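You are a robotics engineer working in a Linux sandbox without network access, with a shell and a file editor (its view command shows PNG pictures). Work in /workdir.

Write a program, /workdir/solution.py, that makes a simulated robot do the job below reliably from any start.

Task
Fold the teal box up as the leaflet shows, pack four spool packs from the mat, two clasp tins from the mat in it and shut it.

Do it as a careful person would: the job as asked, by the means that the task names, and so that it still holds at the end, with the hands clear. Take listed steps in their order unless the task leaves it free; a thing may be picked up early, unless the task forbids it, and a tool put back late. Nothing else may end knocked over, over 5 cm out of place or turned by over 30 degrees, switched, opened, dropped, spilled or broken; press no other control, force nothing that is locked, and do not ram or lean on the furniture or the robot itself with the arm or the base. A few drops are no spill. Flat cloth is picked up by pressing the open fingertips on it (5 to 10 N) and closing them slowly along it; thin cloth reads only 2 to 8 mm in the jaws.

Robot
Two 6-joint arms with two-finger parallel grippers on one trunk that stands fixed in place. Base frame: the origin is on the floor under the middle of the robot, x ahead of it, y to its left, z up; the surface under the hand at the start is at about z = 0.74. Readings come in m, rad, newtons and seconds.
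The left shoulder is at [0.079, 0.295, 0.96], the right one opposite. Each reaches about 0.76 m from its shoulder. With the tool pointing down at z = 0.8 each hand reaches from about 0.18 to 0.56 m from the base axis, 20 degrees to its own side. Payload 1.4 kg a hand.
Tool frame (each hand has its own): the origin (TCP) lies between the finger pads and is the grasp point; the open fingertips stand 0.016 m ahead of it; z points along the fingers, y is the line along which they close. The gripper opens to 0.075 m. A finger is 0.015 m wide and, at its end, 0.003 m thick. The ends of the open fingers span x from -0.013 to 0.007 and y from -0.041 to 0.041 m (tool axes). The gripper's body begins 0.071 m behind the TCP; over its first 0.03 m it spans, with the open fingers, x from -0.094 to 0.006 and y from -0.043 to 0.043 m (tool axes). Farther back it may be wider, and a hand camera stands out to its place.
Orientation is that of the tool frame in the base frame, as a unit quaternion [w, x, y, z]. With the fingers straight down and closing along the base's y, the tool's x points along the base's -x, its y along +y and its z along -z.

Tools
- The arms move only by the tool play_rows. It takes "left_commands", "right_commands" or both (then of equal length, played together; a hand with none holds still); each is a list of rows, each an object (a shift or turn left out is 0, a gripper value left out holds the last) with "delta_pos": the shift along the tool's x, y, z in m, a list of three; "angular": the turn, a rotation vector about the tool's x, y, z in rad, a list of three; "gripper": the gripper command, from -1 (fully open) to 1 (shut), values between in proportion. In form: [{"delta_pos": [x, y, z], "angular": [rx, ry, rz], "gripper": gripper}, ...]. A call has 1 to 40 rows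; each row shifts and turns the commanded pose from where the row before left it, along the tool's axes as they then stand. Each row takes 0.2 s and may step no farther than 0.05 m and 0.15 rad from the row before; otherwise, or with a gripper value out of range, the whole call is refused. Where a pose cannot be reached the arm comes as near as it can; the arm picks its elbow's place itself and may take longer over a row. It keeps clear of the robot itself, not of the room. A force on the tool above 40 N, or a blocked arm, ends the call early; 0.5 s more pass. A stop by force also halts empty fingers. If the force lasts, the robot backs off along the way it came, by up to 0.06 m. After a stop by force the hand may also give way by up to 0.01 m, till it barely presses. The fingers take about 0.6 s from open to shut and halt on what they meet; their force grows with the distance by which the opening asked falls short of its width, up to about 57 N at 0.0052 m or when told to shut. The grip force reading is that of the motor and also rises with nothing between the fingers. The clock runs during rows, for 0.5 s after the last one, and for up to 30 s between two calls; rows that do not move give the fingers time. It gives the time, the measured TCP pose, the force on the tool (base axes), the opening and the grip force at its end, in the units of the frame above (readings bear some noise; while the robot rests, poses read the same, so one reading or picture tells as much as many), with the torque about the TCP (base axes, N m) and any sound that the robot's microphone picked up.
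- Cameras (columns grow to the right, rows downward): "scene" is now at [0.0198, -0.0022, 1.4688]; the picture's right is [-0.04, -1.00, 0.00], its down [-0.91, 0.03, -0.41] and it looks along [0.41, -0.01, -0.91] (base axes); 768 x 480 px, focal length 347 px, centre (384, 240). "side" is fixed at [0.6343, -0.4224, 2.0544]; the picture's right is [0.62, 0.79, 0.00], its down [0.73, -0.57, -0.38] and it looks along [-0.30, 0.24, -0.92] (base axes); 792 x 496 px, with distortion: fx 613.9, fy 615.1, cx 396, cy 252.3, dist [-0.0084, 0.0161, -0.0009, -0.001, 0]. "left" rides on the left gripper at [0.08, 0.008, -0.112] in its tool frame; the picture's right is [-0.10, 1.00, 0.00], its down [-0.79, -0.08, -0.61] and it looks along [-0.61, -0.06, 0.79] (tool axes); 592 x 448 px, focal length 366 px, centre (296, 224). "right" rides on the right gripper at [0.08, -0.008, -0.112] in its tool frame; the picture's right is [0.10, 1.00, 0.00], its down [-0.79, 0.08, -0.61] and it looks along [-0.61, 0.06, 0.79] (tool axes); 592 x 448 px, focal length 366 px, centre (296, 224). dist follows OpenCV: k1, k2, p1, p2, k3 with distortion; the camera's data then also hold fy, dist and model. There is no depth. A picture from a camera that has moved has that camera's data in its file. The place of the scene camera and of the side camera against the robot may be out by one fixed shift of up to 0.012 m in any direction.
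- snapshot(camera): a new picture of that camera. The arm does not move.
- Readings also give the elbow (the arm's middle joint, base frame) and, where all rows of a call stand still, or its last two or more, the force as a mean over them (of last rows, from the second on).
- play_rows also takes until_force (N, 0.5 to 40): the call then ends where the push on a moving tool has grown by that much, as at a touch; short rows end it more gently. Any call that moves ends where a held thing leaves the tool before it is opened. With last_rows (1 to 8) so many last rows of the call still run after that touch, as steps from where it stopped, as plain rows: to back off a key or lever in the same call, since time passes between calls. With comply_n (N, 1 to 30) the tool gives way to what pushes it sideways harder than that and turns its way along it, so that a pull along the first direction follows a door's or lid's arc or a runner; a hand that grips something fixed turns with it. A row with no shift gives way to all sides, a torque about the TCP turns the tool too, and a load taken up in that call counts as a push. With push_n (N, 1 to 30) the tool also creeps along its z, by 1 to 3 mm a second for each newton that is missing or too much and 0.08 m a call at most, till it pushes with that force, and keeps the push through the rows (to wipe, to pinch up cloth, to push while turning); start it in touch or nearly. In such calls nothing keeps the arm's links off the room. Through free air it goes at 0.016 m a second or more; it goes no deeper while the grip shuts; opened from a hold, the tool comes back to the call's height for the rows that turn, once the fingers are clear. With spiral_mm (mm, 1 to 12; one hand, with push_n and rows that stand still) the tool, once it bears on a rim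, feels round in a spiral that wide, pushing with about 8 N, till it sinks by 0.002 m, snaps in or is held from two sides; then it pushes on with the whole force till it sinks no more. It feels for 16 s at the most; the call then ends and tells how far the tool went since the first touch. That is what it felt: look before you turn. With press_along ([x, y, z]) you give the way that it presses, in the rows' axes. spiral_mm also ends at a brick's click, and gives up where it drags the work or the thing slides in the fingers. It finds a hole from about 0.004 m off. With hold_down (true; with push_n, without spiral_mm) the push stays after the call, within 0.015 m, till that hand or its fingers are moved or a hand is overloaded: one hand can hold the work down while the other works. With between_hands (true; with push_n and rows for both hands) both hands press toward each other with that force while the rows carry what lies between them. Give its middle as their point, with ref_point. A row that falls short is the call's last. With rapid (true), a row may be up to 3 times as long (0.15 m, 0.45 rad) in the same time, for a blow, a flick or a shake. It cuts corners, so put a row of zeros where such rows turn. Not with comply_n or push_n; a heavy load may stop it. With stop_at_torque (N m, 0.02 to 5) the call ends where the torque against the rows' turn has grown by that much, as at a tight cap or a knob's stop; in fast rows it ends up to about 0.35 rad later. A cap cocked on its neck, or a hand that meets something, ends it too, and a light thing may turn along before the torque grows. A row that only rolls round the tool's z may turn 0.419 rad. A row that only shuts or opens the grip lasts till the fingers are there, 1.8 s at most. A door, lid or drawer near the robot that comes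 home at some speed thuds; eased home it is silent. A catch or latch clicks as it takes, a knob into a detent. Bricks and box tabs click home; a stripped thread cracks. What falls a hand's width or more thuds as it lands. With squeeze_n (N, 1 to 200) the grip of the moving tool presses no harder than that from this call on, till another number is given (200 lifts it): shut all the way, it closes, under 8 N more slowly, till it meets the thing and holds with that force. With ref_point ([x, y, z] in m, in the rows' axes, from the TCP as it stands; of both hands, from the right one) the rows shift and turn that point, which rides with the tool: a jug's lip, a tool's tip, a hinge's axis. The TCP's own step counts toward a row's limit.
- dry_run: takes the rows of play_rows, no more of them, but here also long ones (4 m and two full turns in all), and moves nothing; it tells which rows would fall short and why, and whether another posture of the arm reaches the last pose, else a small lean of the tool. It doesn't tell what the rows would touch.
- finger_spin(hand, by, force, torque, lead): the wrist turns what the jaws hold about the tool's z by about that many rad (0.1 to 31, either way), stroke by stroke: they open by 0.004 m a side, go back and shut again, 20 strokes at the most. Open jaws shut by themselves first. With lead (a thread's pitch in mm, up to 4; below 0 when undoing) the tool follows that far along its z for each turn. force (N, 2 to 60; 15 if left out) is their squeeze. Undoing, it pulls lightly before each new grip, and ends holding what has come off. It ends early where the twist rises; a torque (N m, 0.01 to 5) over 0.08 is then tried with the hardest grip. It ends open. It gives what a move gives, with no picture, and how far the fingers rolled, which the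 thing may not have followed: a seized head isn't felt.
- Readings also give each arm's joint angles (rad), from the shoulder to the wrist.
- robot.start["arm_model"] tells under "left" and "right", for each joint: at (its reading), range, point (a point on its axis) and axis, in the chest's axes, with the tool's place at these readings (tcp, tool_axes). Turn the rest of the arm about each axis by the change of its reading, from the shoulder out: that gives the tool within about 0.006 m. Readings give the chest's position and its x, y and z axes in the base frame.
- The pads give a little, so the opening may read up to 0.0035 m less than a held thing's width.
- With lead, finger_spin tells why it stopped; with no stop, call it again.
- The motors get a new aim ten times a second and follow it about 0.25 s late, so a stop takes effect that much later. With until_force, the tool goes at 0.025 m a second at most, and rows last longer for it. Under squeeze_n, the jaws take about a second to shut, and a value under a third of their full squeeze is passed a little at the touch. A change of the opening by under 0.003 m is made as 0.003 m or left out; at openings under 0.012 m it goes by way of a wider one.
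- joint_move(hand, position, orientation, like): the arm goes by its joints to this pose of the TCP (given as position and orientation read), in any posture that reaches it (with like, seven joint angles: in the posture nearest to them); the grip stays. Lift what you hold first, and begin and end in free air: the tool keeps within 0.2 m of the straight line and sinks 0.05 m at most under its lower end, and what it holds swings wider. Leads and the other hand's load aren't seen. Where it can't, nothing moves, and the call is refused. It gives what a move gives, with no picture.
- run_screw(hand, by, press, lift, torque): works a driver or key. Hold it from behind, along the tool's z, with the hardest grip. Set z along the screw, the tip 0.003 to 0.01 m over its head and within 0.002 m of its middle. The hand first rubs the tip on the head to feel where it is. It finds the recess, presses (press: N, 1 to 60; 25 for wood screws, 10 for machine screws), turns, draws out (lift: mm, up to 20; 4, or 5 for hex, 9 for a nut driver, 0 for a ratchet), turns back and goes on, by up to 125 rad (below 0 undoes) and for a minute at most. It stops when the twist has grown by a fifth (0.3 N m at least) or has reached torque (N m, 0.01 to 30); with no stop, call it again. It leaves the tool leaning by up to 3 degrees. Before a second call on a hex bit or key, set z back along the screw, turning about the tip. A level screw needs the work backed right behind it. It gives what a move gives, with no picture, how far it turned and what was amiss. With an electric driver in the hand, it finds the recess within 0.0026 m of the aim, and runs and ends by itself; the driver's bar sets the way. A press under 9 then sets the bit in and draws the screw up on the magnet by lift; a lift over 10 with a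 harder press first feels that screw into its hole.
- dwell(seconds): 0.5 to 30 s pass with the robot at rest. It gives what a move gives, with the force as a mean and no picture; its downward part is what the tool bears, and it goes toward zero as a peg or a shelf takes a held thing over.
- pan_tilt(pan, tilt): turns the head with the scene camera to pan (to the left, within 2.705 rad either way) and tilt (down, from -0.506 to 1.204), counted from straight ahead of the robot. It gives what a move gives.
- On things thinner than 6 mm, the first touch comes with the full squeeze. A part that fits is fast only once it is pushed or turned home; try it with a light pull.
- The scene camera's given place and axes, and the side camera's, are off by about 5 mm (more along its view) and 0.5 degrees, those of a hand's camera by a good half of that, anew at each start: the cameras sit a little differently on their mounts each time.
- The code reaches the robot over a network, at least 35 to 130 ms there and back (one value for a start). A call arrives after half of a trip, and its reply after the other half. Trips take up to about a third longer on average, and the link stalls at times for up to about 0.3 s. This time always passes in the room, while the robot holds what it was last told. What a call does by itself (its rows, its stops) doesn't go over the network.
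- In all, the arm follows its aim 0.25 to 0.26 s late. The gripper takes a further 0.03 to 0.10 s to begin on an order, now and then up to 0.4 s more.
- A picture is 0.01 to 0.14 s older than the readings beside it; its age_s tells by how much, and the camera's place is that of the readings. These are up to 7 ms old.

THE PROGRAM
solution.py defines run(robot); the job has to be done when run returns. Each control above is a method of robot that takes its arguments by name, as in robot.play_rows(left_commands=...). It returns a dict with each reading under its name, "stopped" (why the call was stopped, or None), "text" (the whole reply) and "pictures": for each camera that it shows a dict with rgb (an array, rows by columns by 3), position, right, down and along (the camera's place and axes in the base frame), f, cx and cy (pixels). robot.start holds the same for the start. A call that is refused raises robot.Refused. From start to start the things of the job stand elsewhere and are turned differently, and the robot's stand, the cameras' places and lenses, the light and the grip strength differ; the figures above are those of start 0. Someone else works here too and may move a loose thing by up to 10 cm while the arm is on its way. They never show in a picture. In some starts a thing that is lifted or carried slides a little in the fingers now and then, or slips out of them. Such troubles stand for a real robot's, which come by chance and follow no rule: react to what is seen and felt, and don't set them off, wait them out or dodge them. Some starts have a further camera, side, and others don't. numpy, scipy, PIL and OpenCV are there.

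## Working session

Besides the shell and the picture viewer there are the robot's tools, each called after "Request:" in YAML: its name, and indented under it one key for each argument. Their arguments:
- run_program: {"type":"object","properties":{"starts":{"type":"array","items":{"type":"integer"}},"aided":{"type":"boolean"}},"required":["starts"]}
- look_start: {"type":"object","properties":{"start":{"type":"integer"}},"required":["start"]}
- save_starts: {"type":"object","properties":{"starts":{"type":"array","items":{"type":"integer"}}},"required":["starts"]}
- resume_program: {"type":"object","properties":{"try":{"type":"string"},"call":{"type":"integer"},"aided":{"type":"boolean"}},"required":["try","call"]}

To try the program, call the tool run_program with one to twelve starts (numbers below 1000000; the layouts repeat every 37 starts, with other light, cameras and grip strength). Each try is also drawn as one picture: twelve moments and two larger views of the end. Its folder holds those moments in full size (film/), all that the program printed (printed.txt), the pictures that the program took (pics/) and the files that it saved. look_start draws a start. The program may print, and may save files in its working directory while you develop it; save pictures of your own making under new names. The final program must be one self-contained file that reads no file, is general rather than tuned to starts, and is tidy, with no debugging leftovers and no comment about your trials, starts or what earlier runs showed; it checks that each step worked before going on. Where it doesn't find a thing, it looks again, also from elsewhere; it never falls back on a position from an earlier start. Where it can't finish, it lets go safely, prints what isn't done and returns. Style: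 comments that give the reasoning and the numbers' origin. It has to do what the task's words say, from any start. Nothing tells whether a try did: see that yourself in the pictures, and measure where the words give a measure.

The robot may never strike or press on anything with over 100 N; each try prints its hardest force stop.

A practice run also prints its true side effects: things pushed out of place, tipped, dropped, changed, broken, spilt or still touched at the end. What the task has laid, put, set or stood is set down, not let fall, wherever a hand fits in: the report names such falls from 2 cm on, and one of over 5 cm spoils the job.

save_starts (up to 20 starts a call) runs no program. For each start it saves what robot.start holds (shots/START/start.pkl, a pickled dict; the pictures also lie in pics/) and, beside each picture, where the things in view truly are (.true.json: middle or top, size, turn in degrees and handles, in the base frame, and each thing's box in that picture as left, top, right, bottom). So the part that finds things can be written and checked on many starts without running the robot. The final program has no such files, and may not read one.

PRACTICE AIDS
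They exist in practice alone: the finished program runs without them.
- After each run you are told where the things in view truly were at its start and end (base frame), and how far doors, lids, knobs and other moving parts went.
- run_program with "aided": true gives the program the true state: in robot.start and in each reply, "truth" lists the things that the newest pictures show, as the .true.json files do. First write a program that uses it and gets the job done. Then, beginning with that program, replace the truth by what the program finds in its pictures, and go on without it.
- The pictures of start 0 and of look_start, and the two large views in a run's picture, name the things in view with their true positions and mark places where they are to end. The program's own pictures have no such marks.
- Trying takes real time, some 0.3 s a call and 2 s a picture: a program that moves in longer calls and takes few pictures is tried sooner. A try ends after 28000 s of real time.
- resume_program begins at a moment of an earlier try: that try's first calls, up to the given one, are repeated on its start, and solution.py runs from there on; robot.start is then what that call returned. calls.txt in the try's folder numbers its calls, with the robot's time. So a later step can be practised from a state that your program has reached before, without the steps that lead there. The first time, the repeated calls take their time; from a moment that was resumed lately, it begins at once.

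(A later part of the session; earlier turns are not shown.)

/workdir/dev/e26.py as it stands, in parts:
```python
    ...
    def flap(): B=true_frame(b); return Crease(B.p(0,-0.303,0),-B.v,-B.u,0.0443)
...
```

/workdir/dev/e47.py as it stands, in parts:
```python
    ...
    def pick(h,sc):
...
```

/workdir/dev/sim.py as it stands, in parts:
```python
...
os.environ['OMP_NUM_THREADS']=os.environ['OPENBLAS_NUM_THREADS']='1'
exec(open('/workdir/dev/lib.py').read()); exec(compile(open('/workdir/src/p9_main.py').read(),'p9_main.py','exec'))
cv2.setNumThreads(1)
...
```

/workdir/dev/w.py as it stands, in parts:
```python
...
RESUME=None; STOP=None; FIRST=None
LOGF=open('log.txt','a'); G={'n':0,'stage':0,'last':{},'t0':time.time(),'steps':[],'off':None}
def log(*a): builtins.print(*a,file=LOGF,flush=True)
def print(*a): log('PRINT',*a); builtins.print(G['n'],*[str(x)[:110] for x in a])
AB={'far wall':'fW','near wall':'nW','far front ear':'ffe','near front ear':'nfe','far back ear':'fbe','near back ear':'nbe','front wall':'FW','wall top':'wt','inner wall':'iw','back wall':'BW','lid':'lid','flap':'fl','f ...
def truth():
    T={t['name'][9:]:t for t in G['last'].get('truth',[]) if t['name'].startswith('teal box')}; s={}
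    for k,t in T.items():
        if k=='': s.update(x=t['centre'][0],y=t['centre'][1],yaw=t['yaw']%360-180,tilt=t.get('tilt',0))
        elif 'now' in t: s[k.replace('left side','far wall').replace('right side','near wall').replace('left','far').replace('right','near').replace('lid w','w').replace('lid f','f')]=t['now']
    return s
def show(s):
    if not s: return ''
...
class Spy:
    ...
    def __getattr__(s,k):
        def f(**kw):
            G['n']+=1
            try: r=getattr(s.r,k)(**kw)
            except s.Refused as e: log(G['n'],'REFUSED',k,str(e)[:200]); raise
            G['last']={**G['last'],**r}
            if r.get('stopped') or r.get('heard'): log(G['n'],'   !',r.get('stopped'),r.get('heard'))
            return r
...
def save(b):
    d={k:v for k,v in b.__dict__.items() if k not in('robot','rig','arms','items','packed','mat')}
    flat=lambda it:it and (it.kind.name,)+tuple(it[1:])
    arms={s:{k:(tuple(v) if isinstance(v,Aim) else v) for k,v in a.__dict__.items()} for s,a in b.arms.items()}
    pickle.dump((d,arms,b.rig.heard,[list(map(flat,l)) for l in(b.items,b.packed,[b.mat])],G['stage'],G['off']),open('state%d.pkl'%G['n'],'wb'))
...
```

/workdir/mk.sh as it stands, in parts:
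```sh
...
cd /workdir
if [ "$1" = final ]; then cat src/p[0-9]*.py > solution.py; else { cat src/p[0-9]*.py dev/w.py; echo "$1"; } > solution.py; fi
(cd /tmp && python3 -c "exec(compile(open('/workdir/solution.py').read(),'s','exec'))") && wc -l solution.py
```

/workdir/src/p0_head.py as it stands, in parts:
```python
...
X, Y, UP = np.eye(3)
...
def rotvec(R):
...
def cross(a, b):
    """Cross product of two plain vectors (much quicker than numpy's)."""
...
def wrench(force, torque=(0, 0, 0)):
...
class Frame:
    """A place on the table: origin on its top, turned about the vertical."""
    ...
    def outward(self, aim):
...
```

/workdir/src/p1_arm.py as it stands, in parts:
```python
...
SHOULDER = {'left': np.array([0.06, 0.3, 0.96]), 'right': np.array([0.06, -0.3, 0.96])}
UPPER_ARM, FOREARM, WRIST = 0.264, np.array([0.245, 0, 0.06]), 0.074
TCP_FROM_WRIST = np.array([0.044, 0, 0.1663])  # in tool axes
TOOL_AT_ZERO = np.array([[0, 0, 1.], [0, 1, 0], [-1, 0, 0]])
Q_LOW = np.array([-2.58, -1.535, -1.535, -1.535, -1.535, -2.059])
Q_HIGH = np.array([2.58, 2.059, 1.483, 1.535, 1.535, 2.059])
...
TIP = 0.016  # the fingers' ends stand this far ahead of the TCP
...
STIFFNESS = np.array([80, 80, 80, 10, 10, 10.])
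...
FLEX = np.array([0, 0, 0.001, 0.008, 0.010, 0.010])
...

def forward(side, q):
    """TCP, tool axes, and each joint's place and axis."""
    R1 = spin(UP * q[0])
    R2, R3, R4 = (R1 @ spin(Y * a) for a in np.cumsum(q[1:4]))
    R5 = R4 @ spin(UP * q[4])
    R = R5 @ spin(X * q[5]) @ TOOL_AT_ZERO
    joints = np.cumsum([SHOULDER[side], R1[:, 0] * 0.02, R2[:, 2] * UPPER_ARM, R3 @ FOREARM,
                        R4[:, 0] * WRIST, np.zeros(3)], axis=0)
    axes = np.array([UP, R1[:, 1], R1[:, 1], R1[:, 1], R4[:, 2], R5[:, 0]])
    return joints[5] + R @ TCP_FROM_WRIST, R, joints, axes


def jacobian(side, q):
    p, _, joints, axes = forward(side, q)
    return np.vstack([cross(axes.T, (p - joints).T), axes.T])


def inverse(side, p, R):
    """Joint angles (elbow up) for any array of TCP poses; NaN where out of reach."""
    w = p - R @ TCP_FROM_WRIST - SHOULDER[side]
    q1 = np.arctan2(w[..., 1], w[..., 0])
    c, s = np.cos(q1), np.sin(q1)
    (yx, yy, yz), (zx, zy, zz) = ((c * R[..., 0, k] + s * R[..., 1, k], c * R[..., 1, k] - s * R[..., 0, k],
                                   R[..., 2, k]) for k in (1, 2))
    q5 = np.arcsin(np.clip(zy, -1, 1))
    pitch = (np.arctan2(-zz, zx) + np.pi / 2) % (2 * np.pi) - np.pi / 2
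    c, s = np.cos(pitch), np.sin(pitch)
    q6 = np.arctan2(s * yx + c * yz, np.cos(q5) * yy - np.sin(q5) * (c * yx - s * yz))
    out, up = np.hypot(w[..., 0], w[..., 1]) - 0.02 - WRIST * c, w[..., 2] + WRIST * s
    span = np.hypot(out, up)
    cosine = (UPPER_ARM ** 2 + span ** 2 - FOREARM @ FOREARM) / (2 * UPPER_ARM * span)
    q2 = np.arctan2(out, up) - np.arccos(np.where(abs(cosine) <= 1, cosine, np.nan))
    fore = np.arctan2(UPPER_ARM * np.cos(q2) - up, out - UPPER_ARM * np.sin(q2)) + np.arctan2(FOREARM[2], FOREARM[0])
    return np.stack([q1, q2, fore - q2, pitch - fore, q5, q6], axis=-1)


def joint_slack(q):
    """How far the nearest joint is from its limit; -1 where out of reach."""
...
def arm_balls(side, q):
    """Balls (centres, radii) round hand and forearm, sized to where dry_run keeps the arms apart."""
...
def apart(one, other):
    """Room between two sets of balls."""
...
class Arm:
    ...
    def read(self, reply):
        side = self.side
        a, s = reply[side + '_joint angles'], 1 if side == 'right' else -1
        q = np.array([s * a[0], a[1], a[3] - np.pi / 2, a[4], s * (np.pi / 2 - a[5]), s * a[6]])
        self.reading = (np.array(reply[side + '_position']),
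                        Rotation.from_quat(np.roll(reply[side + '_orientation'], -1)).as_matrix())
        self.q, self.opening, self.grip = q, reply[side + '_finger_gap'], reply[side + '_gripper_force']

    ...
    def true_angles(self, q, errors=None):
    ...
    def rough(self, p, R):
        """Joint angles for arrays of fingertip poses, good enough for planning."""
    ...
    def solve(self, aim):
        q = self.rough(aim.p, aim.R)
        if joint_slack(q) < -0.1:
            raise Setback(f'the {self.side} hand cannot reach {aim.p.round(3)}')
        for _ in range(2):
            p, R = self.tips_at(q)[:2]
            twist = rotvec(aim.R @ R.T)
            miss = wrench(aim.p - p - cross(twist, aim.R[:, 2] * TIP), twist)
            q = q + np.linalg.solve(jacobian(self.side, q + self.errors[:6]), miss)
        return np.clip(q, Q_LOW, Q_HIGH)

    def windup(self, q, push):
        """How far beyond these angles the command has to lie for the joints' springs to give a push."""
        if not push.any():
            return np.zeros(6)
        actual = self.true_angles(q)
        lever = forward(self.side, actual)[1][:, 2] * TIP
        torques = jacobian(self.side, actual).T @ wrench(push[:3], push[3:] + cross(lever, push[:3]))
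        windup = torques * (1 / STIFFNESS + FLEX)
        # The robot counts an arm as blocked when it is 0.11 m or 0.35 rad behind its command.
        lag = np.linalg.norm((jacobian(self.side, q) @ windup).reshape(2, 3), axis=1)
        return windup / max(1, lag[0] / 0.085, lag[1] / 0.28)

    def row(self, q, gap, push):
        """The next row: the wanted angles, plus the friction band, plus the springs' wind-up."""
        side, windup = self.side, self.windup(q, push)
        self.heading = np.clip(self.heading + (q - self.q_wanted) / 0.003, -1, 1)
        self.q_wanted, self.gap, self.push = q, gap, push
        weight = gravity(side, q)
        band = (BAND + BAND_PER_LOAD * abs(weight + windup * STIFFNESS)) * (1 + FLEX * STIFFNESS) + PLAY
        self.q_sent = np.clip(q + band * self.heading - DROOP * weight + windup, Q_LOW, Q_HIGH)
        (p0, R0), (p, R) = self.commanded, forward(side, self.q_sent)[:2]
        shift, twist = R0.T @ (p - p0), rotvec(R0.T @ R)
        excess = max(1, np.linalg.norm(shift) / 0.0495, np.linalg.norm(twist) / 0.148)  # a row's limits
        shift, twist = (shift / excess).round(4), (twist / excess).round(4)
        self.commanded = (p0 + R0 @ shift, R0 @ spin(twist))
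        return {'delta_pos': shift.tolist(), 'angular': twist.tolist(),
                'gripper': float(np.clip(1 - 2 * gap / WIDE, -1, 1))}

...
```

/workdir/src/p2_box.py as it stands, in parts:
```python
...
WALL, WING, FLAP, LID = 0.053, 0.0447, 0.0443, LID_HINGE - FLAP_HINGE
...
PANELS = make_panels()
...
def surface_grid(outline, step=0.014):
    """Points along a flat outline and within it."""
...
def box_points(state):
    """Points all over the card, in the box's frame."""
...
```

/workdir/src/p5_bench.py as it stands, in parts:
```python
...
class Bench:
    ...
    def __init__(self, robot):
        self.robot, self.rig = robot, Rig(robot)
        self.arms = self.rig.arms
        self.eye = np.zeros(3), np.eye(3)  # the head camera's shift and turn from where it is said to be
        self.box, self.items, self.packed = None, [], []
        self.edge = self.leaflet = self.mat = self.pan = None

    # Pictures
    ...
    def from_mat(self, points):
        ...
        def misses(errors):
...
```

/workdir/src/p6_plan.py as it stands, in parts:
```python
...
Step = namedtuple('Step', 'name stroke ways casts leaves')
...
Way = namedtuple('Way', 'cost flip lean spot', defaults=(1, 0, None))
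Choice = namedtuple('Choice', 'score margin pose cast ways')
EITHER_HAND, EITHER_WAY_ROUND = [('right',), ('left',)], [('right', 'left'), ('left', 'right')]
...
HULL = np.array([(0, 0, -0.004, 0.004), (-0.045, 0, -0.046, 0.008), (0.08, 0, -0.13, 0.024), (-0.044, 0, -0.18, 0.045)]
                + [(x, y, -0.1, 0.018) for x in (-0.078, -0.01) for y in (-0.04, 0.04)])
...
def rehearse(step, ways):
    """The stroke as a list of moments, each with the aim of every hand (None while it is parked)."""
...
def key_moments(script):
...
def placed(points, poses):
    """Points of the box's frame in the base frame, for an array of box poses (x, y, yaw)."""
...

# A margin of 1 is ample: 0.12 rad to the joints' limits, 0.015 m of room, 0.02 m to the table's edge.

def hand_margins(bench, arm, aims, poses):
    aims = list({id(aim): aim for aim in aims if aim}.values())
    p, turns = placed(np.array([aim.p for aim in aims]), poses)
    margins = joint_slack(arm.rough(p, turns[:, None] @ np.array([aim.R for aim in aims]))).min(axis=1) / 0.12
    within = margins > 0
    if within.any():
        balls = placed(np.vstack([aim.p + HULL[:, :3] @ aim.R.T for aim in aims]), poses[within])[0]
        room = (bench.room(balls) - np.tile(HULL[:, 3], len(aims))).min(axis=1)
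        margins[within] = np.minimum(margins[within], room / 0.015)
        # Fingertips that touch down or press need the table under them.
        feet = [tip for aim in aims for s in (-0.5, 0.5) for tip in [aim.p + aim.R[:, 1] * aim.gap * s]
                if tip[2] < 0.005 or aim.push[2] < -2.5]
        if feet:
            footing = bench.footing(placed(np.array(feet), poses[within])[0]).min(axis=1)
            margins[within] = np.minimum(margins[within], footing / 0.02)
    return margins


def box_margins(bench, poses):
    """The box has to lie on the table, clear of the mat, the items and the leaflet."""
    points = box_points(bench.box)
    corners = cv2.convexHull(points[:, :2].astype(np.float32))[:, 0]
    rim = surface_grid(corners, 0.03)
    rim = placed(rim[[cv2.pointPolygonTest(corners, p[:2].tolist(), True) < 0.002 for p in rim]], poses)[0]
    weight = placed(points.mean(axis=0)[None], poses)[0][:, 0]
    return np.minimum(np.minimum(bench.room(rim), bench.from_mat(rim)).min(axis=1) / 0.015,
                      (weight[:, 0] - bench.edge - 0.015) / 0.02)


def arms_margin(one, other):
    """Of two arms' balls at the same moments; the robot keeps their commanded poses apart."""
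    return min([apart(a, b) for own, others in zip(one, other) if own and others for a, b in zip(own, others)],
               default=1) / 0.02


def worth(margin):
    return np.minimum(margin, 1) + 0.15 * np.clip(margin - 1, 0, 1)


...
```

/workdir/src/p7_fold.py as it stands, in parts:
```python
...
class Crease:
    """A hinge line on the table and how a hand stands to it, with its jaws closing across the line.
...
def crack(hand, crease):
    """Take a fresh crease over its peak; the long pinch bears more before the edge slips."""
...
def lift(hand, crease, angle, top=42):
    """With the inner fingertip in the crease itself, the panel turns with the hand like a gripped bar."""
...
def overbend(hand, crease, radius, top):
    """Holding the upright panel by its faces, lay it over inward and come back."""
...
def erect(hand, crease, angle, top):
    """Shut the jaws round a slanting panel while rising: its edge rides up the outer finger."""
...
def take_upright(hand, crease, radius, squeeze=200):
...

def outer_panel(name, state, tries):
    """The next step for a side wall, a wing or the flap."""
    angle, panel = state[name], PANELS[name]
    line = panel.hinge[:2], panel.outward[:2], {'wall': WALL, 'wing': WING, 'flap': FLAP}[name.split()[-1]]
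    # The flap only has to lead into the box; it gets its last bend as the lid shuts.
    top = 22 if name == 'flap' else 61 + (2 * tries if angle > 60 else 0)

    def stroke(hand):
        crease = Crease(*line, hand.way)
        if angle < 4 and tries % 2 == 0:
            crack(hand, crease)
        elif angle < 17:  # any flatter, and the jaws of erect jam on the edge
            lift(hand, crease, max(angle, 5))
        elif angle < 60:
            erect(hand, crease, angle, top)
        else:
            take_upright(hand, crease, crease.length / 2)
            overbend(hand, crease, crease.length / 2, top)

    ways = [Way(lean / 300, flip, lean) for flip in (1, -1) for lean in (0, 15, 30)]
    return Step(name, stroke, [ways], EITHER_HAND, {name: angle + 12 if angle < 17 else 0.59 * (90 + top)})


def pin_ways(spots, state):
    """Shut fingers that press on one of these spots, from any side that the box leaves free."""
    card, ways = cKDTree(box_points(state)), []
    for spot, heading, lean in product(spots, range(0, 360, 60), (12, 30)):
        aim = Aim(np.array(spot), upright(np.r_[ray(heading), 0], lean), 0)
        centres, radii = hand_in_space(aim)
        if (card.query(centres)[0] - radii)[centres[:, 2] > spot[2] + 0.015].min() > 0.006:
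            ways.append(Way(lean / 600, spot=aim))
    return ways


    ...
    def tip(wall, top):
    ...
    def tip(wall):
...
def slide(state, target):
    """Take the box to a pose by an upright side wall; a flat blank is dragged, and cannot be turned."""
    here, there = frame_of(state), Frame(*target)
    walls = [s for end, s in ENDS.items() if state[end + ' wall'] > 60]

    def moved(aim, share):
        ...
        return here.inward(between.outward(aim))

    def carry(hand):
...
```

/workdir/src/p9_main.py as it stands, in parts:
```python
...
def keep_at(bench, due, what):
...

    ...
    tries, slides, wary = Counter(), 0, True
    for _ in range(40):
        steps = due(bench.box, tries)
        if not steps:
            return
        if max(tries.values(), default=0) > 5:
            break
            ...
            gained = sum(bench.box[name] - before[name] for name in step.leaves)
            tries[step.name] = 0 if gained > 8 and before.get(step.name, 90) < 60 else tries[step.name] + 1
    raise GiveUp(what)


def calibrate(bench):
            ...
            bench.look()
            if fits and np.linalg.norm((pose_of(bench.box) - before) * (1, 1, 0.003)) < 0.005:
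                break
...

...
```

```bash
cd /workdir; python3 - <<'EOF'
import re
p=open('src/p0_head.py').read()
a=p.index('def forward(side, q):') if 'def forward' in p else None
print(a)
p=open('src/p1_arm.py').read()
a=p.index('def forward(side, q):'); b=p.index('def inverse(')
p=p[:a]+'''def forward(side, q):
    """TCP, tool axes, and each joint's place and axis, for one posture or an array of them."""
    def swung(a, b, angle):
        c, s = np.cos(angle)[..., None], np.sin(angle)[..., None]
        return a * c + b * s, b * c - a * s

    out, across = swung(X, Y, q[..., 0])
    (z2, _), (z3, x3), (z4, x4) = (swung(UP, out, q[..., 1:k].sum(axis=-1)) for k in (2, 3, 4))
    x5, y5 = swung(x4, across, q[..., 4])
    y6, z6 = swung(y5, z4, q[..., 5])
    R, none = np.stack([-z6, y6, x5], axis=-1), np.zeros_like(out)
    joints = np.stack([none + SHOULDER[side], out * 0.02, z2 * UPPER_ARM, x3 * FOREARM[0] + z3 * FOREARM[2],
                       x4 * WRIST, none], axis=-2).cumsum(axis=-2)
    axes = np.stack([none + UP, across, across, across, z4, x5], axis=-2)
    return joints[..., 5, :] + R @ TCP_FROM_WRIST, R, joints, axes


def jacobian(side, q, ahead=0):
    """Of a point that far ahead of the TCP."""
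    p, R, joints, axes = forward(side, q)
    levers = (p + R[..., 2] * ahead)[..., None, :] - joints
    return np.concatenate([cross(axes.T, levers.T), axes.T]).T.swapaxes(-1, -2)


def strain(side, q, push):
    """How far beyond a posture the command has to lie for the joints' springs to give a push at the
    fingertips, and what share that is of the lag allowed: at 0.11 m or 0.35 rad an arm counts as blocked."""
    windup = (push[..., None, :] @ jacobian(side, q, TIP))[..., 0, :] * (1 / STIFFNESS + FLEX)
    lag = (jacobian(side, q) @ windup[..., None]).reshape(*q.shape[:-1], 2, 3)
    share = (np.linalg.norm(lag, axis=-1) / (0.088, 0.29)).max(axis=-1)
    return windup / np.maximum(share, 1)[..., None], share


'''+p[b:]
p=p.replace("TOOL_AT_ZERO = np.array([[0, 0, 1.], [0, 1, 0], [-1, 0, 0]])\n","")
a=p.index('    def windup(self, q, push):'); b=p.index('    def row(self')
p=p[:a]+p[b:]
p=p.replace("side, windup = self.side, self.windup(q, push)","side = self.side\n        windup = strain(side, self.true_angles(q), push)[0] if push.any() else np.zeros(6)")
p=p.replace("""            twist = rotvec(aim.R @ R.T)
            miss = wrench(aim.p - p - cross(twist, aim.R[:, 2] * TIP), twist)
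            q = q + np.linalg.solve(jacobian(self.side, q + self.errors[:6]), miss)
""","""            miss = wrench(aim.p - p, rotvec(aim.R @ R.T))
            q = q + np.linalg.solve(jacobian(self.side, q + self.errors[:6], TIP), miss)
""")
import shutil; shutil.copy('src/p1_arm.py','/tmp/p1_old.py')
open('src/p1_arm.py','w').write(p)
EOF
python3 - <<'EOF'
import numpy as np,time
A={};B={}
h=open('/workdir/src/p0_head.py').read()
exec(h+open('/tmp/p1_old.py').read(),A); exec(h+open('/workdir/src/p1_arm.py').read(),B)
q=np.random.uniform(-1,1,(3,4,6))
for k in range(4): print(abs(A['forward']('left',q[1,2])[k]-B['forward']('left',q)[k][1,2]).max())
print(abs(A['jacobian']('left',q[1,2])-B['jacobian']('left',q)[1,2]).max())
for M in(A,B):
    t=time.time()
    for _ in range(1000): M['jacobian']('left',q[1,2])
    print(time.time()-t)
print(B['strain']('left',q,np.ones((4,6)))[1].shape,B['strain']('left',q[0,0],np.ones(6)))
EOF
ls runs | tail -8; ls runs/098_start9 runs/098_start9/pics | head -40; nproc; grep -h -E "STEP|LOOK" runs/098_start*/log.txt | cut -c1-170
```

```text
None
1.1102230246251565e-16
2.220446049250313e-16
0.0
1.1102230246251565e-16
1.1102230246251565e-16
0.07321476936340332
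0.07202911376953125
(3, 4) (array([ 0.01844202,  0.01093432,  0.01468938,  0.13003853,  0.0487104 ,
       -0.15416895]), np.float64(1.1205060410268748))
097_start26
097_start29
097_start7
097_start9
098_start0
098_start13
098_start26
098_start9
runs/098_start9:
calls.txt
film
film.png
log.txt
look107.pkl
look118.pkl
look129.pkl
look140.pkl
look39.pkl
look74.pkl
look85.pkl
look96.pkl
pics
printed.txt
solution.py
state107.pkl
state118.pkl
state129.pkl
state140.pkl
state39.pkl
state74.pkl
state85.pkl
state96.pkl

runs/098_start9/pics:
000_left.json
000_left.png
000_right.json
000_right.png
000_scene.json
000_scene.png
000_side.json
000_side.png
004_scene.json
004_scene.png
007_left.json
007_left.png
009_left.json
009_left.png
2
38 LOOK [330 -158 -23] nfe=-6 fbe=3 nbe=-8 | err [0 0 0] fbe=3 nbe=-8 | items 6 0 ov 0.98 3s/137s
73 LOOK [330 -158 -23] nfe=-7 fbe=4 nbe=-10 | err [0 0 -0] fbe=4 nbe=-10 | items 6 0 ov 0.98 3s/264s
STEP far wall m=2.72 s=1.15 r+1,0 fW=11
84 LOOK [332 -159 -23] fW=3 nfe=-7 fbe=5 nbe=-11 wt=-2 iw=2 | err [1 1 1] fbe=5 nbe=-11 | items 6 0 ov 0.98 10s/303s
STEP far wall m=2.14 s=1.15 r+1,0 fW=15
95 LOOK [327 -156 -22] fW=15 ffe=2 nfe=-9 fbe=9 nbe=-13 FW=-3 iw=3 lid=2 | err [1 1 0] fbe=9 nbe=-14 lid=2 | items 6 0 ov 0.98 10s/346s
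STEP far wall m=2.53 s=1.15 r+1,0 fW=27
107 LOOK [327 -156 -22] fW=21 nW=-2 ffe=5 nfe=-9 fbe=11 nbe=-15 FW=-3 iw=3 BW=-2 lid=3 | err [1 0 -0] fbe=11 nbe=-15 BW=-2 lid=3 | items 6 0 ov 0.98 9s/384s
STEP far wall m=2.67 s=1.15 r+1,0 fW=89
118 LOOK [341 -154 -23] fW=-21 ffe=12 nfe=-6 fbe=13 nbe=-10 iw=3 BW=-2 lid=2 | err [0 -0 1] fbe=25 nbe=-10 BW=-2 lid=2 | items 6 0 ov 0.98 9s/432s
STEP far wall m=1.97 s=1.15 r+1,0 fW=-9
129 LOOK [343 -155 -23] fW=-20 nW=2 ffe=13 nfe=-4 fbe=13 nbe=-8 iw=2 lid=2 ng=2 | err [0 -1 0] fbe=25 nbe=-9 lid=2 ng=2 | items 6 0 ov 0.98 8s/467s
STEP far wall m=2.24 s=1.10 r+1,15 fW=-8
140 LOOK [358 -156 -23] fW=-17 ffe=13 nfe=-2 fbe=14 nbe=-8 iw=2 BW=-2 lid=2 fl=-2 ng=6 | err [-0 -0 0] fbe=26 nbe=-8 BW=-2 lid=2 fl=-2 ng=6 | items 6 0 ov 0.98 10s/507s
STEP far wall m=1.72 s=1.06 r+1,15 fW=-5
151 LOOK [360 -156 -24] fW=-17 nW=2 ffe=14 fbe=14 nbe=-7 iw=3 ng=8 | err [-0 -1 1] fbe=26 nbe=-8 ng=8 | items 6 0 ov 0.98 10s/545s
STEP near wall m=1.48 s=1.07 r-1,0 nW=14
165 LOOK [359 -156 -24] fW=-16 nW=2 ffe=14 fbe=14 nbe=-7 wt=4 iw=3 lid=2 fl=-2 ng=9 | err [-0 -1 1] fbe=26 nbe=-8 lid=2 fl=-2 ng=8 | items 6 0 ov 0.98 13s/581s
STEP near wall m=1.61 s=1.09 r-1,0 nW=14
176 LOOK [357 -155 -24] fW=-17 nW=18 ffe=14 fbe=13 nbe=-4 wt=5 BW=-3 lid=4 ng=10 | err [1 -1 1] fbe=25 nbe=-4 BW=-3 lid=4 ng=10 | items 6 0 ov 0.99 12s/633s
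STEP far wall m=2.25 s=1.05 r+1,30 fW=-5
187 LOOK [374 -157 -25] fW=-15 nW=18 ffe=13 fbe=14 nbe=-2 FW=-2 wt=6 BW=-2 lid=3 ng=9 | err [1 -1 0] fbe=26 nbe=-3 BW=-2 lid=3 ng=9 | items 6 0 ov 0.99 12s/685s
STEPS fW3 fW15 fW21 fW-21 fW-20 fW-17 fW-17 nW2 nW18 fW-15
39 LOOK [477 -240 -21] nW=2 | err [0 0 0] nW=2 | items 6 0 ov 0.99 3s/134s
75 LOOK [477 -240 -21] nW=2 | err [-0 0 0] nW=2 | items 6 0 ov 0.99 5s/247s
STEP near wall m=0.49 s=0.49 r-1,0 nW=14
86 LOOK [475 -240 -21] nW=5 | err [-1 0 -0] nW=2 | items 6 0 ov 0.99 9s/286s
STEP near wall m=0.65 s=0.55 r-1,30 nW=17
97 LOOK [471 -238 -21] nW=21 | err [-1 0 0] nW=2 | items 6 0 ov 0.99 9s/327s
STEPS nW5 nW21
38 LOOK [488 -286 13] ffe=-2 nfe=-2 nbe=-2 | err [0 0 0] nfe=-2 nbe=-2 | items 6 0 ov 0.98 5s/126s
74 LOOK [488 -286 13] nfe=-2 nbe=-2 | err [0 0 -0] nfe=-2 nbe=-2 | items 6 0 ov 0.99 4s/246s
STEP drag m=5.33 s=1.13 r+1,0 [513 -400 13] 
84 LOOK [509 -385 17] nfe=-2 nbe=-2 iw=-2 | err [0 -0 -0] nfe=-2 nbe=-2 | items 6 0 ov 0.98 7s/278s
STEP near wall m=1.32 s=1.05 r+1,0 nW=13
95 LOOK [509 -385 17] nW=3 nfe=-2 nbe=-2 | err [0 -0 -0] nfe=-3 nbe=-2 | items 6 0 ov 0.98 8s/310s
STEP near wall m=1.57 s=0.99 r+1,30 nW=15
106 LOOK [505 -385 18] nW=19 FW=-2 wt=2 | err [0 0 -1] FW=-2 wt=2 | items 6 0 ov 0.99 9s/347s
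STEPS d nW3 nW19
39 LOOK [399 -150 7] nfe=-2 nbe=-3 | err [0 0 0] nbe=-3 | items 6 0 ov 0.99 3s/142s
74 LOOK [399 -150 7] nfe=-3 nbe=-4 FW=2 wt=-2 | err [0 -0 0] nbe=-4 | items 6 0 ov 0.99 5s/251s
STEP far wall m=1.35 s=1.05 r-1,0 fW=12
85 LOOK [397 -150 7] nfe=-3 nbe=-3 FW=2 wt=-2 | err [-0 0 0] nbe=-3 | items 6 0 ov 0.99 11s/288s
STEP far wall m=1.58 s=0.99 r+1,30 fW=12
96 LOOK [386 -150 6] nfe=-3 nbe=-3 wt=-3 | err [0 -1 1] nbe=-3 | items 6 0 ov 0.99 9s/330s
STEP far wall m=2.21 s=1.15 r-1,0 fW=12
107 LOOK [387 -150 5] ffe=2 nfe=-3 fbe=2 nbe=-3 wt=-3 | err [0 0 0] nbe=-3 | items 6 0 ov 0.99 9s/367s
STEP far wall m=1.92 s=1.14 r-1,0 fW=12
118 LOOK [375 -156 5] nfe=-3 fbe=2 nbe=-3 FW=2 wt=-3 | err [0 -0 0] nbe=-3 | items 6 0 ov 0.99 8s/403s
STEP far wall m=2.09 s=1.15 r-1,0 fW=12
129 LOOK [373 -157 4] nfe=-3 nbe=-3 FW=2 wt=-3 | err [0 -0 -0] nbe=-3 | items 6 0 ov 0.99 10s/436s
STEP far wall m=2.02 s=1.15 r-1,0 fW=13
140 LOOK [364 -162 4] ffe=2 nfe=-4 fbe=2 nbe=-3 wt=-3 | err [-0 -1 0] nbe=-3 | items 6 0 ov 0.99 9s/470s
STEPS fW0 fW0 fW0 fW-0 fW1 fW-0
```

```bash
cd /workdir; python3 - <<'EOF'
p=open('src/p6_plan.py').read()
a=p.index('# A margin of 1 is ample')
p=p[:a]+'''# A margin of 1 is ample: 0.12 rad to the joints' limits, 0.015 m of room, 0.02 m to the table's edge.

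def rate_hand(bench, arm, aims, poses):
    """For each pose of the box: the hand's margin, and a cost if its springs are too soft for a push."""
    aims = list({id(aim): aim for aim in aims if aim}.values())
    p, turns = placed(np.array([aim.p for aim in aims]), poses)
    q = arm.rough(p, turns[:, None] @ np.array([aim.R for aim in aims]))
    margins, costs = joint_slack(q).min(axis=1) / 0.12, np.zeros(len(poses))
    within = margins > 0
    if within.any():
        balls = placed(np.vstack([aim.p + HULL[:, :3] @ aim.R.T for aim in aims]), poses[within])[0]
        room = (bench.room(balls) - np.tile(HULL[:, 3], len(aims))).min(axis=1)
        margins[within] = np.minimum(margins[within], room / 0.015)
        # Fingertips that touch down or press need the table under them.
        feet = [tip for aim in aims for s in (-0.5, 0.5) for tip in [aim.p + aim.R[:, 1] * aim.gap * s]
                if tip[2] < 0.005 or aim.push[2] < -2.5]
        if feet:
            footing = bench.footing(placed(np.array(feet), poses[within])[0]).min(axis=1)
            margins[within] = np.minimum(margins[within], footing / 0.02)
    within, hard = margins > 0, [k for k, aim in enumerate(aims) if np.linalg.norm(aim.push[:3]) > 8]
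    if within.any() and hard:
        pushes = np.array([aims[k].push for k in hard]).reshape(-1, 3) @ turns[within].transpose(0, 2, 1)
        share = strain(arm.side, q[within][:, hard] + arm.errors[:6], pushes.reshape(-1, len(hard), 6))[1].max(axis=1)
        costs[within] = np.clip(1.5 * (share - 0.9), 0, 0.8)
    return margins, costs


def box_margins(bench, poses):
    """The box has to lie on the table, clear of the mat, the items and the leaflet."""
    points = box_points(bench.box)
    corners = cv2.convexHull(points[:, :2].astype(np.float32))[:, 0]
    rim = surface_grid(corners, 0.03)
    rim = placed(rim[[cv2.pointPolygonTest(corners, p[:2].tolist(), True) < 0.002 for p in rim]], poses)[0]
    weight = placed(points.mean(axis=0)[None], poses)[0][:, 0]
    return np.minimum(np.minimum(bench.room(rim), bench.from_mat(rim)).min(axis=1) / 0.015,
                      (weight[:, 0] - bench.edge - 0.015) / 0.02)


def arms_margin(one, other):
    """Of two arms' balls at the same moments; the robot keeps their commanded poses apart."""
    return min([apart(a, b) for own, others in zip(one, other) if own and others for a, b in zip(own, others)],
               default=1) / 0.02


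def worth(margin):
    return np.minimum(margin, 1) + 0.15 * np.clip(margin - 1, 0, 1)


def pose_of(state):
    return np.array([state['x'], state['y'], state['yaw']])


def remoteness(poses, pose):
    """A degree of turn counts like 0.003 m."""
    return np.linalg.norm((poses - pose) * (1, 1, 0.003), axis=-1)


class Prospects:
    """How well a step can be done with the box at each of some poses; limits: the box's own margins."""

    def __init__(self, bench, step, poses, limits=9):
        self.bench, self.step, self.poses = bench, step, poses
        usual = [ways[0] for ways in step.ways]
        keys = key_moments(rehearse(step, usual))
        self.parts = [[[script[k][role] for k in keys] for way in ways
                       for script in [rehearse(step, usual[:role] + [way] + usual[role + 1:])]]
                      for role, ways in enumerate(step.ways)]
        # ratings[cast][role][way] holds margins and costs; bounds leave out that the arms may be in each other's way.
        self.ratings, self.bounds = [[] for _ in step.casts], np.full((len(step.casts), len(poses)), np.inf)
        for cast, ratings, bound in zip(step.casts, self.ratings, self.bounds):
            for side, ways, part in zip(cast, step.ways, self.parts):
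                rating, useful = np.zeros((len(ways), 2, len(poses))), bound > -1
                for way, aims, own in zip(ways, part, rating) if useful.any() else ():
                    own[:, useful] = rate_hand(bench, bench.arms[side], aims, poses[useful])
                    own[0] = np.minimum(own[0], limits)
                    own[1] += way.cost + self.grudge(side, way) * (not ratings)
                ratings.append(rating)
                merits = np.where(rating[:, 0] > 0, worth(rating[:, 0]) - rating[:, 1], -np.inf)
                bound[:] = np.minimum(bound, merits.max(axis=0))

    def grudge(self, side, way):
        """Where the step has failed, it is better done another way, and in the end somewhere else."""
        return sum((remoteness(self.poses, miss.pose) < 0.05) * (0.3 if (miss.cast[0], miss.ways[0].flip) == (side, way.flip) else 0.1)
                   for name, miss in self.bench.misses if name == self.step.name)

    def bodies(self, side, aims, pose):
        """The arm's balls at each moment, as commanded and as it truly stands."""
        arm, frame, found = self.bench.arms[side], Frame(*pose), {None: None}
        for aim in aims:
            if aim and id(aim) not in found:
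                p, R, _, push = frame.outward(aim)
                q = arm.rough(p, R)
                found[id(aim)] = arm_balls(side, q + strain(side, q, push)[0]), arm_balls(side, q + arm.errors[:6])
        return [found[aim and id(aim)] for aim in aims]

    def best(self, costs=0):
        """The best pose with cast and ways; costs go with the poses."""
        step, bounds = self.step, self.bounds - costs
        best = Choice(-np.inf, -9, None, None, None)
        for flat in np.argsort(-bounds.ravel())[:60]:
            c, n = divmod(flat, len(self.poses))
            if bounds[c, n] <= best.score + 0.02:
                break
            cast, pose = step.casts[c], self.poses[n]
            ranked = [sorted(((margin, cost, w) for w, (margin, cost) in enumerate(rating[..., n]) if margin > 0),
                             key=lambda pick: pick[1] - worth(pick[0]))[:count]
                      for rating, count in zip(self.ratings[c], (3, 24))]
            bodies = [{w: self.bodies(side, part[w], pose) for *_, w in own}
                      for side, part, own in zip(cast, self.parts, ranked) if len(cast) > 1]
            for margins, own_costs, chosen in (zip(*picks) for picks in product(*ranked)):
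                margin, cost = min(margins), sum(own_costs) + self.bounds[c, n] - bounds[c, n]
                if bodies and worth(margin) - cost > best.score:
                    margin = min(margin, arms_margin(*(own[w] for own, w in zip(bodies, chosen))))
                if margin > 0 and worth(margin) - cost > best.score:
                    best = Choice(worth(margin) - cost, margin, pose, cast, [own[w] for own, w in zip(step.ways, chosen)])
        return best


def destinations(bench):
    """Poses that the box may be slid to, their margins, and whether one slide takes it there."""
    here = pose_of(bench.box)
    mover = slide(bench.box, here)
    turns = np.arange(-80, 81, 8) if mover.name == 'carry' else [0]
    poses = np.array(list(product(np.arange(bench.edge + 0.02, 0.6, 0.015), np.arange(-0.44, 0.03, 0.025), turns)))
    poses = np.vstack([here, poses + (0, 0, here[2])])
    room = box_margins(bench, poses)
    kept = np.r_[True, room[1:] > 0.3]
    poses, room = poses[kept], room[kept]
    # The way there has to be clear, and one grip has to reach both its ends.
    passing = np.min([box_margins(bench, here + (poses - here) * k) for k in (0.3, 0.6)], axis=0)
    grips = np.array([rate_hand(bench, bench.arms[side], [aim for aim, in rehearse(mover, [way])], poses)[0]
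                      for side in SIDES for way in mover.ways[0]])
    direct = (np.minimum(grips, grips[:, :1]).max(axis=0) > 0.25) & (passing > min(room[0], 0.2) - 0.1)
    return poses[1:], room[1:], direct[1:]


def plan(bench, steps, may_move):
    """Gives the step to do now and how: one of these, or one that slides the box to a better place for one."""
    here = pose_of(bench.box)
    staying = sorted(((step, Prospects(bench, step, here[None]).best()) for step in steps), key=lambda pair: -pair[1].score)
    best = staying[0][1]
    if best.score > 0.55 or not may_move:
        return staying[0]
    poses, room, direct = destinations(bench)
    for step, _ in staying if direct.any() else ():
        prospects, costs = Prospects(bench, step, poses, room + 0.3), 0.25 + 0.7 * remoteness(poses, here) + 0.3 * ~direct
        # A place that serves other steps as well saves a slide.
        good = np.argsort(costs - prospects.bounds.max(axis=0))[:200]
        for other in steps:
            if other is not step:
                costs[good] -= 0.1 * np.clip(Prospects(bench, other, poses[good]).bounds.max(axis=0) / 0.7, 0, 1)
        best = max(best, prospects.best(costs), key=lambda choice: choice.score)
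        if best.score > 0.45:
            break
    if best is staying[0][1]:
        return staying[0]
    mover = slide(bench.box, poses[direct][remoteness(poses[direct], best.pose).argmin()])
    return mover, Prospects(bench, mover, here[None]).best()
'''
open('src/p6_plan.py','w').write(p)

p=open('src/p5_bench.py').read()
p=p.replace("self.box, self.items, self.packed = None, [], []\n","self.box, self.items, self.packed = None, [], []\n        self.misses = []  # the steps that did not work, and how they were tried\n")
open('src/p5_bench.py','w').write(p)

p=open('src/p7_fold.py').read()
a=p.index('def outer_panel('); b=p.index('def pin_ways(')
p=p[:a]+'''def outer_panel(name, state, tries):
    """The next step for a side wall, a wing or the flap."""
    angle, panel = state[name], PANELS[name]
    line = panel.hinge[:2], panel.outward[:2], {'wall': WALL, 'wing': WING, 'flap': FLAP}[name.split()[-1]]
    # The flap only has to lead into the box; it gets its last bend as the lid shuts.
    full = 22 if name == 'flap' else 61 + (2 * tries if angle > 60 else 0)

    def stroke(hand):
        crease, top = Crease(*line, hand.way), hand.way.spot
        if angle < 4 and tries % 2:
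            crack(hand, crease)
        elif angle < 17:  # any flatter, and the jaws of erect jam on the edge
            lift(hand, crease, max(angle, 5))
        elif angle < 58:
            erect(hand, crease, angle, top)
        else:
            take_upright(hand, crease, crease.length / 2)
            overbend(hand, crease, crease.length / 2, top)

    # Where no hand reaches the full bend, a part of it at least gives a wall to carry the box by.
    tops = [(0, full)] + [(0.7, 25)] * (17 <= angle < 58 and name.endswith('wall'))
    ways = [Way(cost + lean / 200, flip, lean, top) for cost, top in tops for flip in (1, -1) for lean in (0, 15, 30)]
    return Step(name, stroke, [ways], EITHER_HAND, {name: angle + 16 if angle < 17 else 0.59 * (90 + full)})


'''+p[b:]
p=p.replace("if state[end + ' wall'] > 60]","if state[end + ' wall'] > 58]")
open('src/p7_fold.py','w').write(p)

p=open('src/p9_main.py').read()
p=p.replace("""        if max(tries.values(), default=0) > 5:""","""        if max(tries.values(), default=0) > 9:""")
p=p.replace("""    for _ in range(40):
        steps""","""    for _ in range(60):
        steps""")
p=p.replace("""            tries[step.name] = 0 if gained > 8 and before.get(step.name, 90) < 60 else tries[step.name] + 1
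""","""            tries[step.name] = 0 if gained > 8 and before.get(step.name, 90) < 60 else tries[step.name] + 1
            if gained < 2.5:
                bench.misses.append((step.name, choice))
""")
p=p.replace("np.linalg.norm((pose_of(bench.box) - before) * (1, 1, 0.003)) < 0.005","remoteness(pose_of(bench.box), before) < 0.005")
open('src/p9_main.py','w').write(p)
p=open('dev/w.py').read()
p=p.replace("""    d={k:v for k,v in b.__dict__.items() if k not in('robot','rig','arms','items','packed','mat')}""","""    d={k:v for k,v in b.__dict__.items() if k not in('robot','rig','arms','items','packed','mat','misses')}""")
p=p.replace("""    return s
def show""","""    for k,v in s.items(): G['known'][k]=v
    return {**{k:v for k,v in G['known'].items() if k in AB},**s}
def show""").replace("'off':None}","'off':None,'known':{}}")
p=p.replace("""            G['last']={**G['last'],**r}
""","""            G['last']={**G['last'],**r}; truth()
""")
open('dev/w.py','w').write(p)
EOF
mkdir -p /tmp/w; (python3 dev/sim.py 9 2 7 8 14 15 16 17 18 19 20 22 26 27 29 30 34 0 13 > /tmp/w/simA.txt 2>&1 &) ; sleep 100; cat /tmp/w/simA.txt; cat /tmp/w/sim9.txt | cut -c1-130
```

```text
9 FAIL only 0 of the 6 items are packed edge 0.233 steps,slides,relays [23, 8, 30] worst (0.99, 'far back ear') bad 0 rows 7171 cpu 37
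2 ok edge 0.278 steps,slides,relays [24, 9, 2] worst (0.69, 'far back ear') bad 0 rows 5445 cpu 37
   drag           m=6.58 s=1.13 r+1,0 box(418 -140 7) arms 500 slack 0.14 free 77 plan 0.4s run 0.1s
   near wall      m=1.40 s=1.06 r+1,0 box(418 -140 7) arms 469 slack 0.14 free 39 plan 0.0s run 0.2s
   near wall      m=1.40 s=1.06 r+1,0 box(418 -140 7) arms 469 slack 0.14 free 36 plan 0.0s run 0.2s
   drag           m=2.07 s=1.08 r+1,0 box(268 -440 7) arms 503 slack 0.14 free 77 plan 0.6s run 0.2s
   far wall       m=4.37 s=1.00 r-1,0 box(268 -440 7) arms 564 slack 0.14 free 39 plan 0.0s run 0.2s
   far wall       m=4.33 s=0.99 r-1,0 box(268 -440 7) arms 564 slack 0.14 free 36 plan 0.0s run 0.2s
   drag           m=4.10 s=1.13 r+1,0 box(313 -440 7) arms 564 slack 0.14 free 72 plan 0.5s run 0.1s
   far wall       m=2.14 s=1.15 r-1,0 box(313 -440 7) arms 564 slack 0.14 free 32 plan 0.1s run 0.2s
   carry          m=5.17 s=1.15 r-1,0 box(358 -440 55) arms 564 slack 0.14 free 30 plan 1.4s run 0.2s
   near wall      m=2.19 s=1.15 r+1,0 box(358 -440 55) arms 564 slack 0.14 free 32 plan 0.0s run 0.2s
   carry          m=3.54 s=1.15 r+1,0 box(403 -290 15) arms 544 slack 0.14 free 30 plan 9.0s run 0.1s
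   near back ear  m=2.13 s=1.11 r-1,0/l+1,0 box(403 -290 15) arms 49 slack 0.14 free 28 plan 1.2s run 0.4s
   near front ear m=2.22 s=1.05 r-1,10/l+1,0 box(403 -290 15) arms 47 slack 0.14 free 28 plan 0.9s run 0.4s
   far front ear  m=1.37 s=1.01 r+1,0/l+1,0 box(403 -290 15) arms 21 slack 0.14 free 26 plan 0.6s run 0.5s
   far back ear   m=0.99 s=0.97 r+1,0/l+1,0 box(403 -290 15) arms 72 slack 0.12 free 28 plan 0.3s run 0.4s
   wall top       m=2.67 s=1.15 r-1,20/l-1,0 box(403 -290 15) arms 49 slack 0.14 free 21 plan 0.0s run 0.4s
   carry          m=3.32 s=1.15 r+1,0 box(403 -240 -1) arms 528 slack 0.14 free 31 plan 1.6s run 0.1s
   front wall     m=2.09 s=1.15 l-1,20/r-1,24 box(403 -240 -1) arms 71 slack 0.14 free 41 plan 0.1s run 0.4s
   carry          m=5.91 s=1.15 r-1,0 box(403 -165 -1) arms 411 slack 0.14 free 31 plan 1.9s run 0.1s
   inner wall     m=2.37 s=1.15 l-1,20/r-1,24 box(403 -165 -1) arms 71 slack 0.14 free 41 plan 0.1s run 0.4s
   flap           m=5.01 s=1.15 r+1,0 box(403 -165 -1) arms 564 slack 0.14 free 41 plan 0.0s run 0.2s
   flap           m=5.01 s=1.15 r+1,0 box(403 -165 -1) arms 564 slack 0.14 free 38 plan 0.0s run 0.2s
   flap           m=5.09 s=1.15 r+1,0 box(403 -165 -1) arms 564 slack 0.14 free 29 plan 0.1s run 0.2s
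   near wing      m=1.03 s=0.94 r-1,0 box(403 -165 -1) arms 540 slack 0.14 free 38 plan 0.0s run 0.2s
   near wing      m=1.09 s=0.95 r-1,0 box(403 -165 -1) arms 540 slack 0.14 free 38 plan 0.0s run 0.2s
   carry          m=2.53 s=1.15 r+1,0 box(253 -265 39) arms 454 slack 0.14 free 31 plan 2.6s run 0.2s
   far wing       m=2.45 s=1.15 r-1,0 box(253 -265 39) arms 564 slack 0.14 free 36 plan 0.0s run 0.2s
   far wing       m=2.45 s=1.15 r-1,0 box(253 -265 39) arms 564 slack 0.14 free 36 plan 0.0s run 0.2s
   far wing       m=2.74 s=1.15 r-1,0 box(253 -265 39) arms 564 slack 0.14 free 32 plan 0.0s run 0.2s
   near wing      m=2.37 s=1.07 r+1,15 box(253 -265 39) arms 564 slack 0.14 free 31 plan 0.0s run 0.2s
   back wall      m=1.77 s=0.98 r+1,22/l+1,0 box(253 -265 39) arms 89 slack 0.14 free 30 plan 0.2s run 0.4s
   spool pack left lean 0 s=1.15 m=2.19/2.25 (368 173)->(280 -0) relay arms 329 slack 0.16 free 58 plan 0.1s run 0.1s
   spool pack left lean 0 s=1.15 m=2.25/2.25 (280 -0)->(280 -0) relay arms 329 slack 0.15 free 58 plan 0.1s run 0.1s
   spool pack left lean 0 s=1.15 m=2.25/2.25 (280 -0)->(280 -0) relay arms 329 slack 0.15 free 58 plan 0.1s run 0.1s
   spool pack left lean 0 s=1.15 m=2.25/2.25 (280 -0)->(280 -0) relay arms 329 slack 0.15 free 58 plan 0.1s run 0.1s
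   spool pack left lean 0 s=1.15 m=2.25/2.25 (280 -0)->(280 -0) relay arms 329 slack 0.15 free 58 plan 0.1s run 0.1s
   spool pack left lean 0 s=1.15 m=2.25/2.25 (280 -0)->(280 -0) relay arms 329 slack 0.15 free 58 plan 0.1s run 0.1s
   spool pack left lean 0 s=1.15 m=2.25/2.25 (280 -0)->(280 -0) relay arms 329 slack 0.15 free 58 plan 0.1s run 0.1s
   spool pack left lean 0 s=1.15 m=2.25/2.25 (280 -0)->(280 -0) relay arms 329 slack 0.15 free 58 plan 0.1s run 0.1s
   spool pack left lean 0 s=1.15 m=2.25/2.25 (280 -0)->(280 -0) relay arms 329 slack 0.15 free 58 plan 0.1s run 0.1s
   spool pack left lean 0 s=1.15 m=2.25/2.25 (280 -0)->(280 -0) relay arms 329 slack 0.15 free 58 plan 0.1s run 0.1s
   spool pack left lean 0 s=1.15 m=2.25/2.25 (280 -0)->(280 -0) relay arms 329 slack 0.15 free 58 plan 0.1s run 0.1s
   spool pack left lean 0 s=1.15 m=2.25/2.25 (280 -0)->(280 -0) relay arms 329 slack 0.15 free 58 plan 0.1s run 0.1s
   spool pack left lean 0 s=1.15 m=2.25/2.25 (280 -0)->(280 -0) relay arms 329 slack 0.15 free 58 plan 0.1s run 0.1s
   spool pack left lean 0 s=1.15 m=2.25/2.25 (280 -0)->(280 -0) relay arms 329 slack 0.15 free 58 plan 0.1s run 0.1s
   spool pack left lean 0 s=1.15 m=2.25/2.25 (280 -0)->(280 -0) relay arms 329 slack 0.15 free 58 plan 0.1s run 0.1s
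   spool pack left lean 0 s=1.15 m=2.25/2.25 (280 -0)->(280 -0) relay arms 329 slack 0.15 free 58 plan 0.1s run 0.1s
   spool pack left lean 0 s=1.15 m=2.25/2.25 (280 -0)->(280 -0) relay arms 329 slack 0.15 free 58 plan 0.1s run 0.1s
   spool pack left lean 0 s=1.15 m=2.25/2.25 (280 -0)->(280 -0) relay arms 329 slack 0.15 free 58 plan 0.1s run 0.1s
   spool pack left lean 0 s=1.15 m=2.25/2.25 (280 -0)->(280 -0) relay arms 329 slack 0.15 free 58 plan 0.1s run 0.1s
   spool pack left lean 0 s=1.15 m=2.25/2.25 (280 -0)->(280 -0) relay arms 329 slack 0.15 free 58 plan 0.1s run 0.1s
   spool pack left lean 0 s=1.15 m=2.25/2.25 (280 -0)->(280 -0) relay arms 329 slack 0.15 free 58 plan 0.1s run 0.1s
   spool pack left lean 0 s=1.15 m=2.25/2.25 (280 -0)->(280 -0) relay arms 329 slack 0.15 free 58 plan 0.1s run 0.2s
   spool pack left lean 0 s=1.15 m=2.25/2.25 (280 -0)->(280 -0) relay arms 329 slack 0.15 free 58 plan 0.2s run 0.2s
   spool pack left lean 0 s=1.15 m=2.25/2.25 (280 -0)->(280 -0) relay arms 329 slack 0.15 free 58 plan 0.1s run 0.1s
   spool pack left lean 0 s=1.15 m=2.25/2.25 (280 -0)->(280 -0) relay arms 329 slack 0.15 free 58 plan 0.2s run 0.1s
   spool pack left lean 0 s=1.15 m=2.25/2.25 (280 -0)->(280 -0) relay arms 329 slack 0.15 free 58 plan 0.1s run 0.1s
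   spool pack left lean 0 s=1.15 m=2.25/2.25 (280 -0)->(280 -0) relay arms 329 slack 0.15 free 58 plan 0.1s run 0.1s
   spool pack left lean 0 s=1.15 m=2.25/2.25 (280 -0)->(280 -0) relay arms 329 slack 0.15 free 58 plan 0.1s run 0.1s
   spool pack left lean 0 s=1.15 m=2.25/2.25 (280 -0)->(280 -0) relay arms 329 slack 0.15 free 58 plan 0.1s run 0.1s
   spool pack left lean 0 s=1.15 m=2.25/2.25 (280 -0)->(280 -0) relay arms 329 slack 0.15 free 58 plan 0.1s run 0.1s
```

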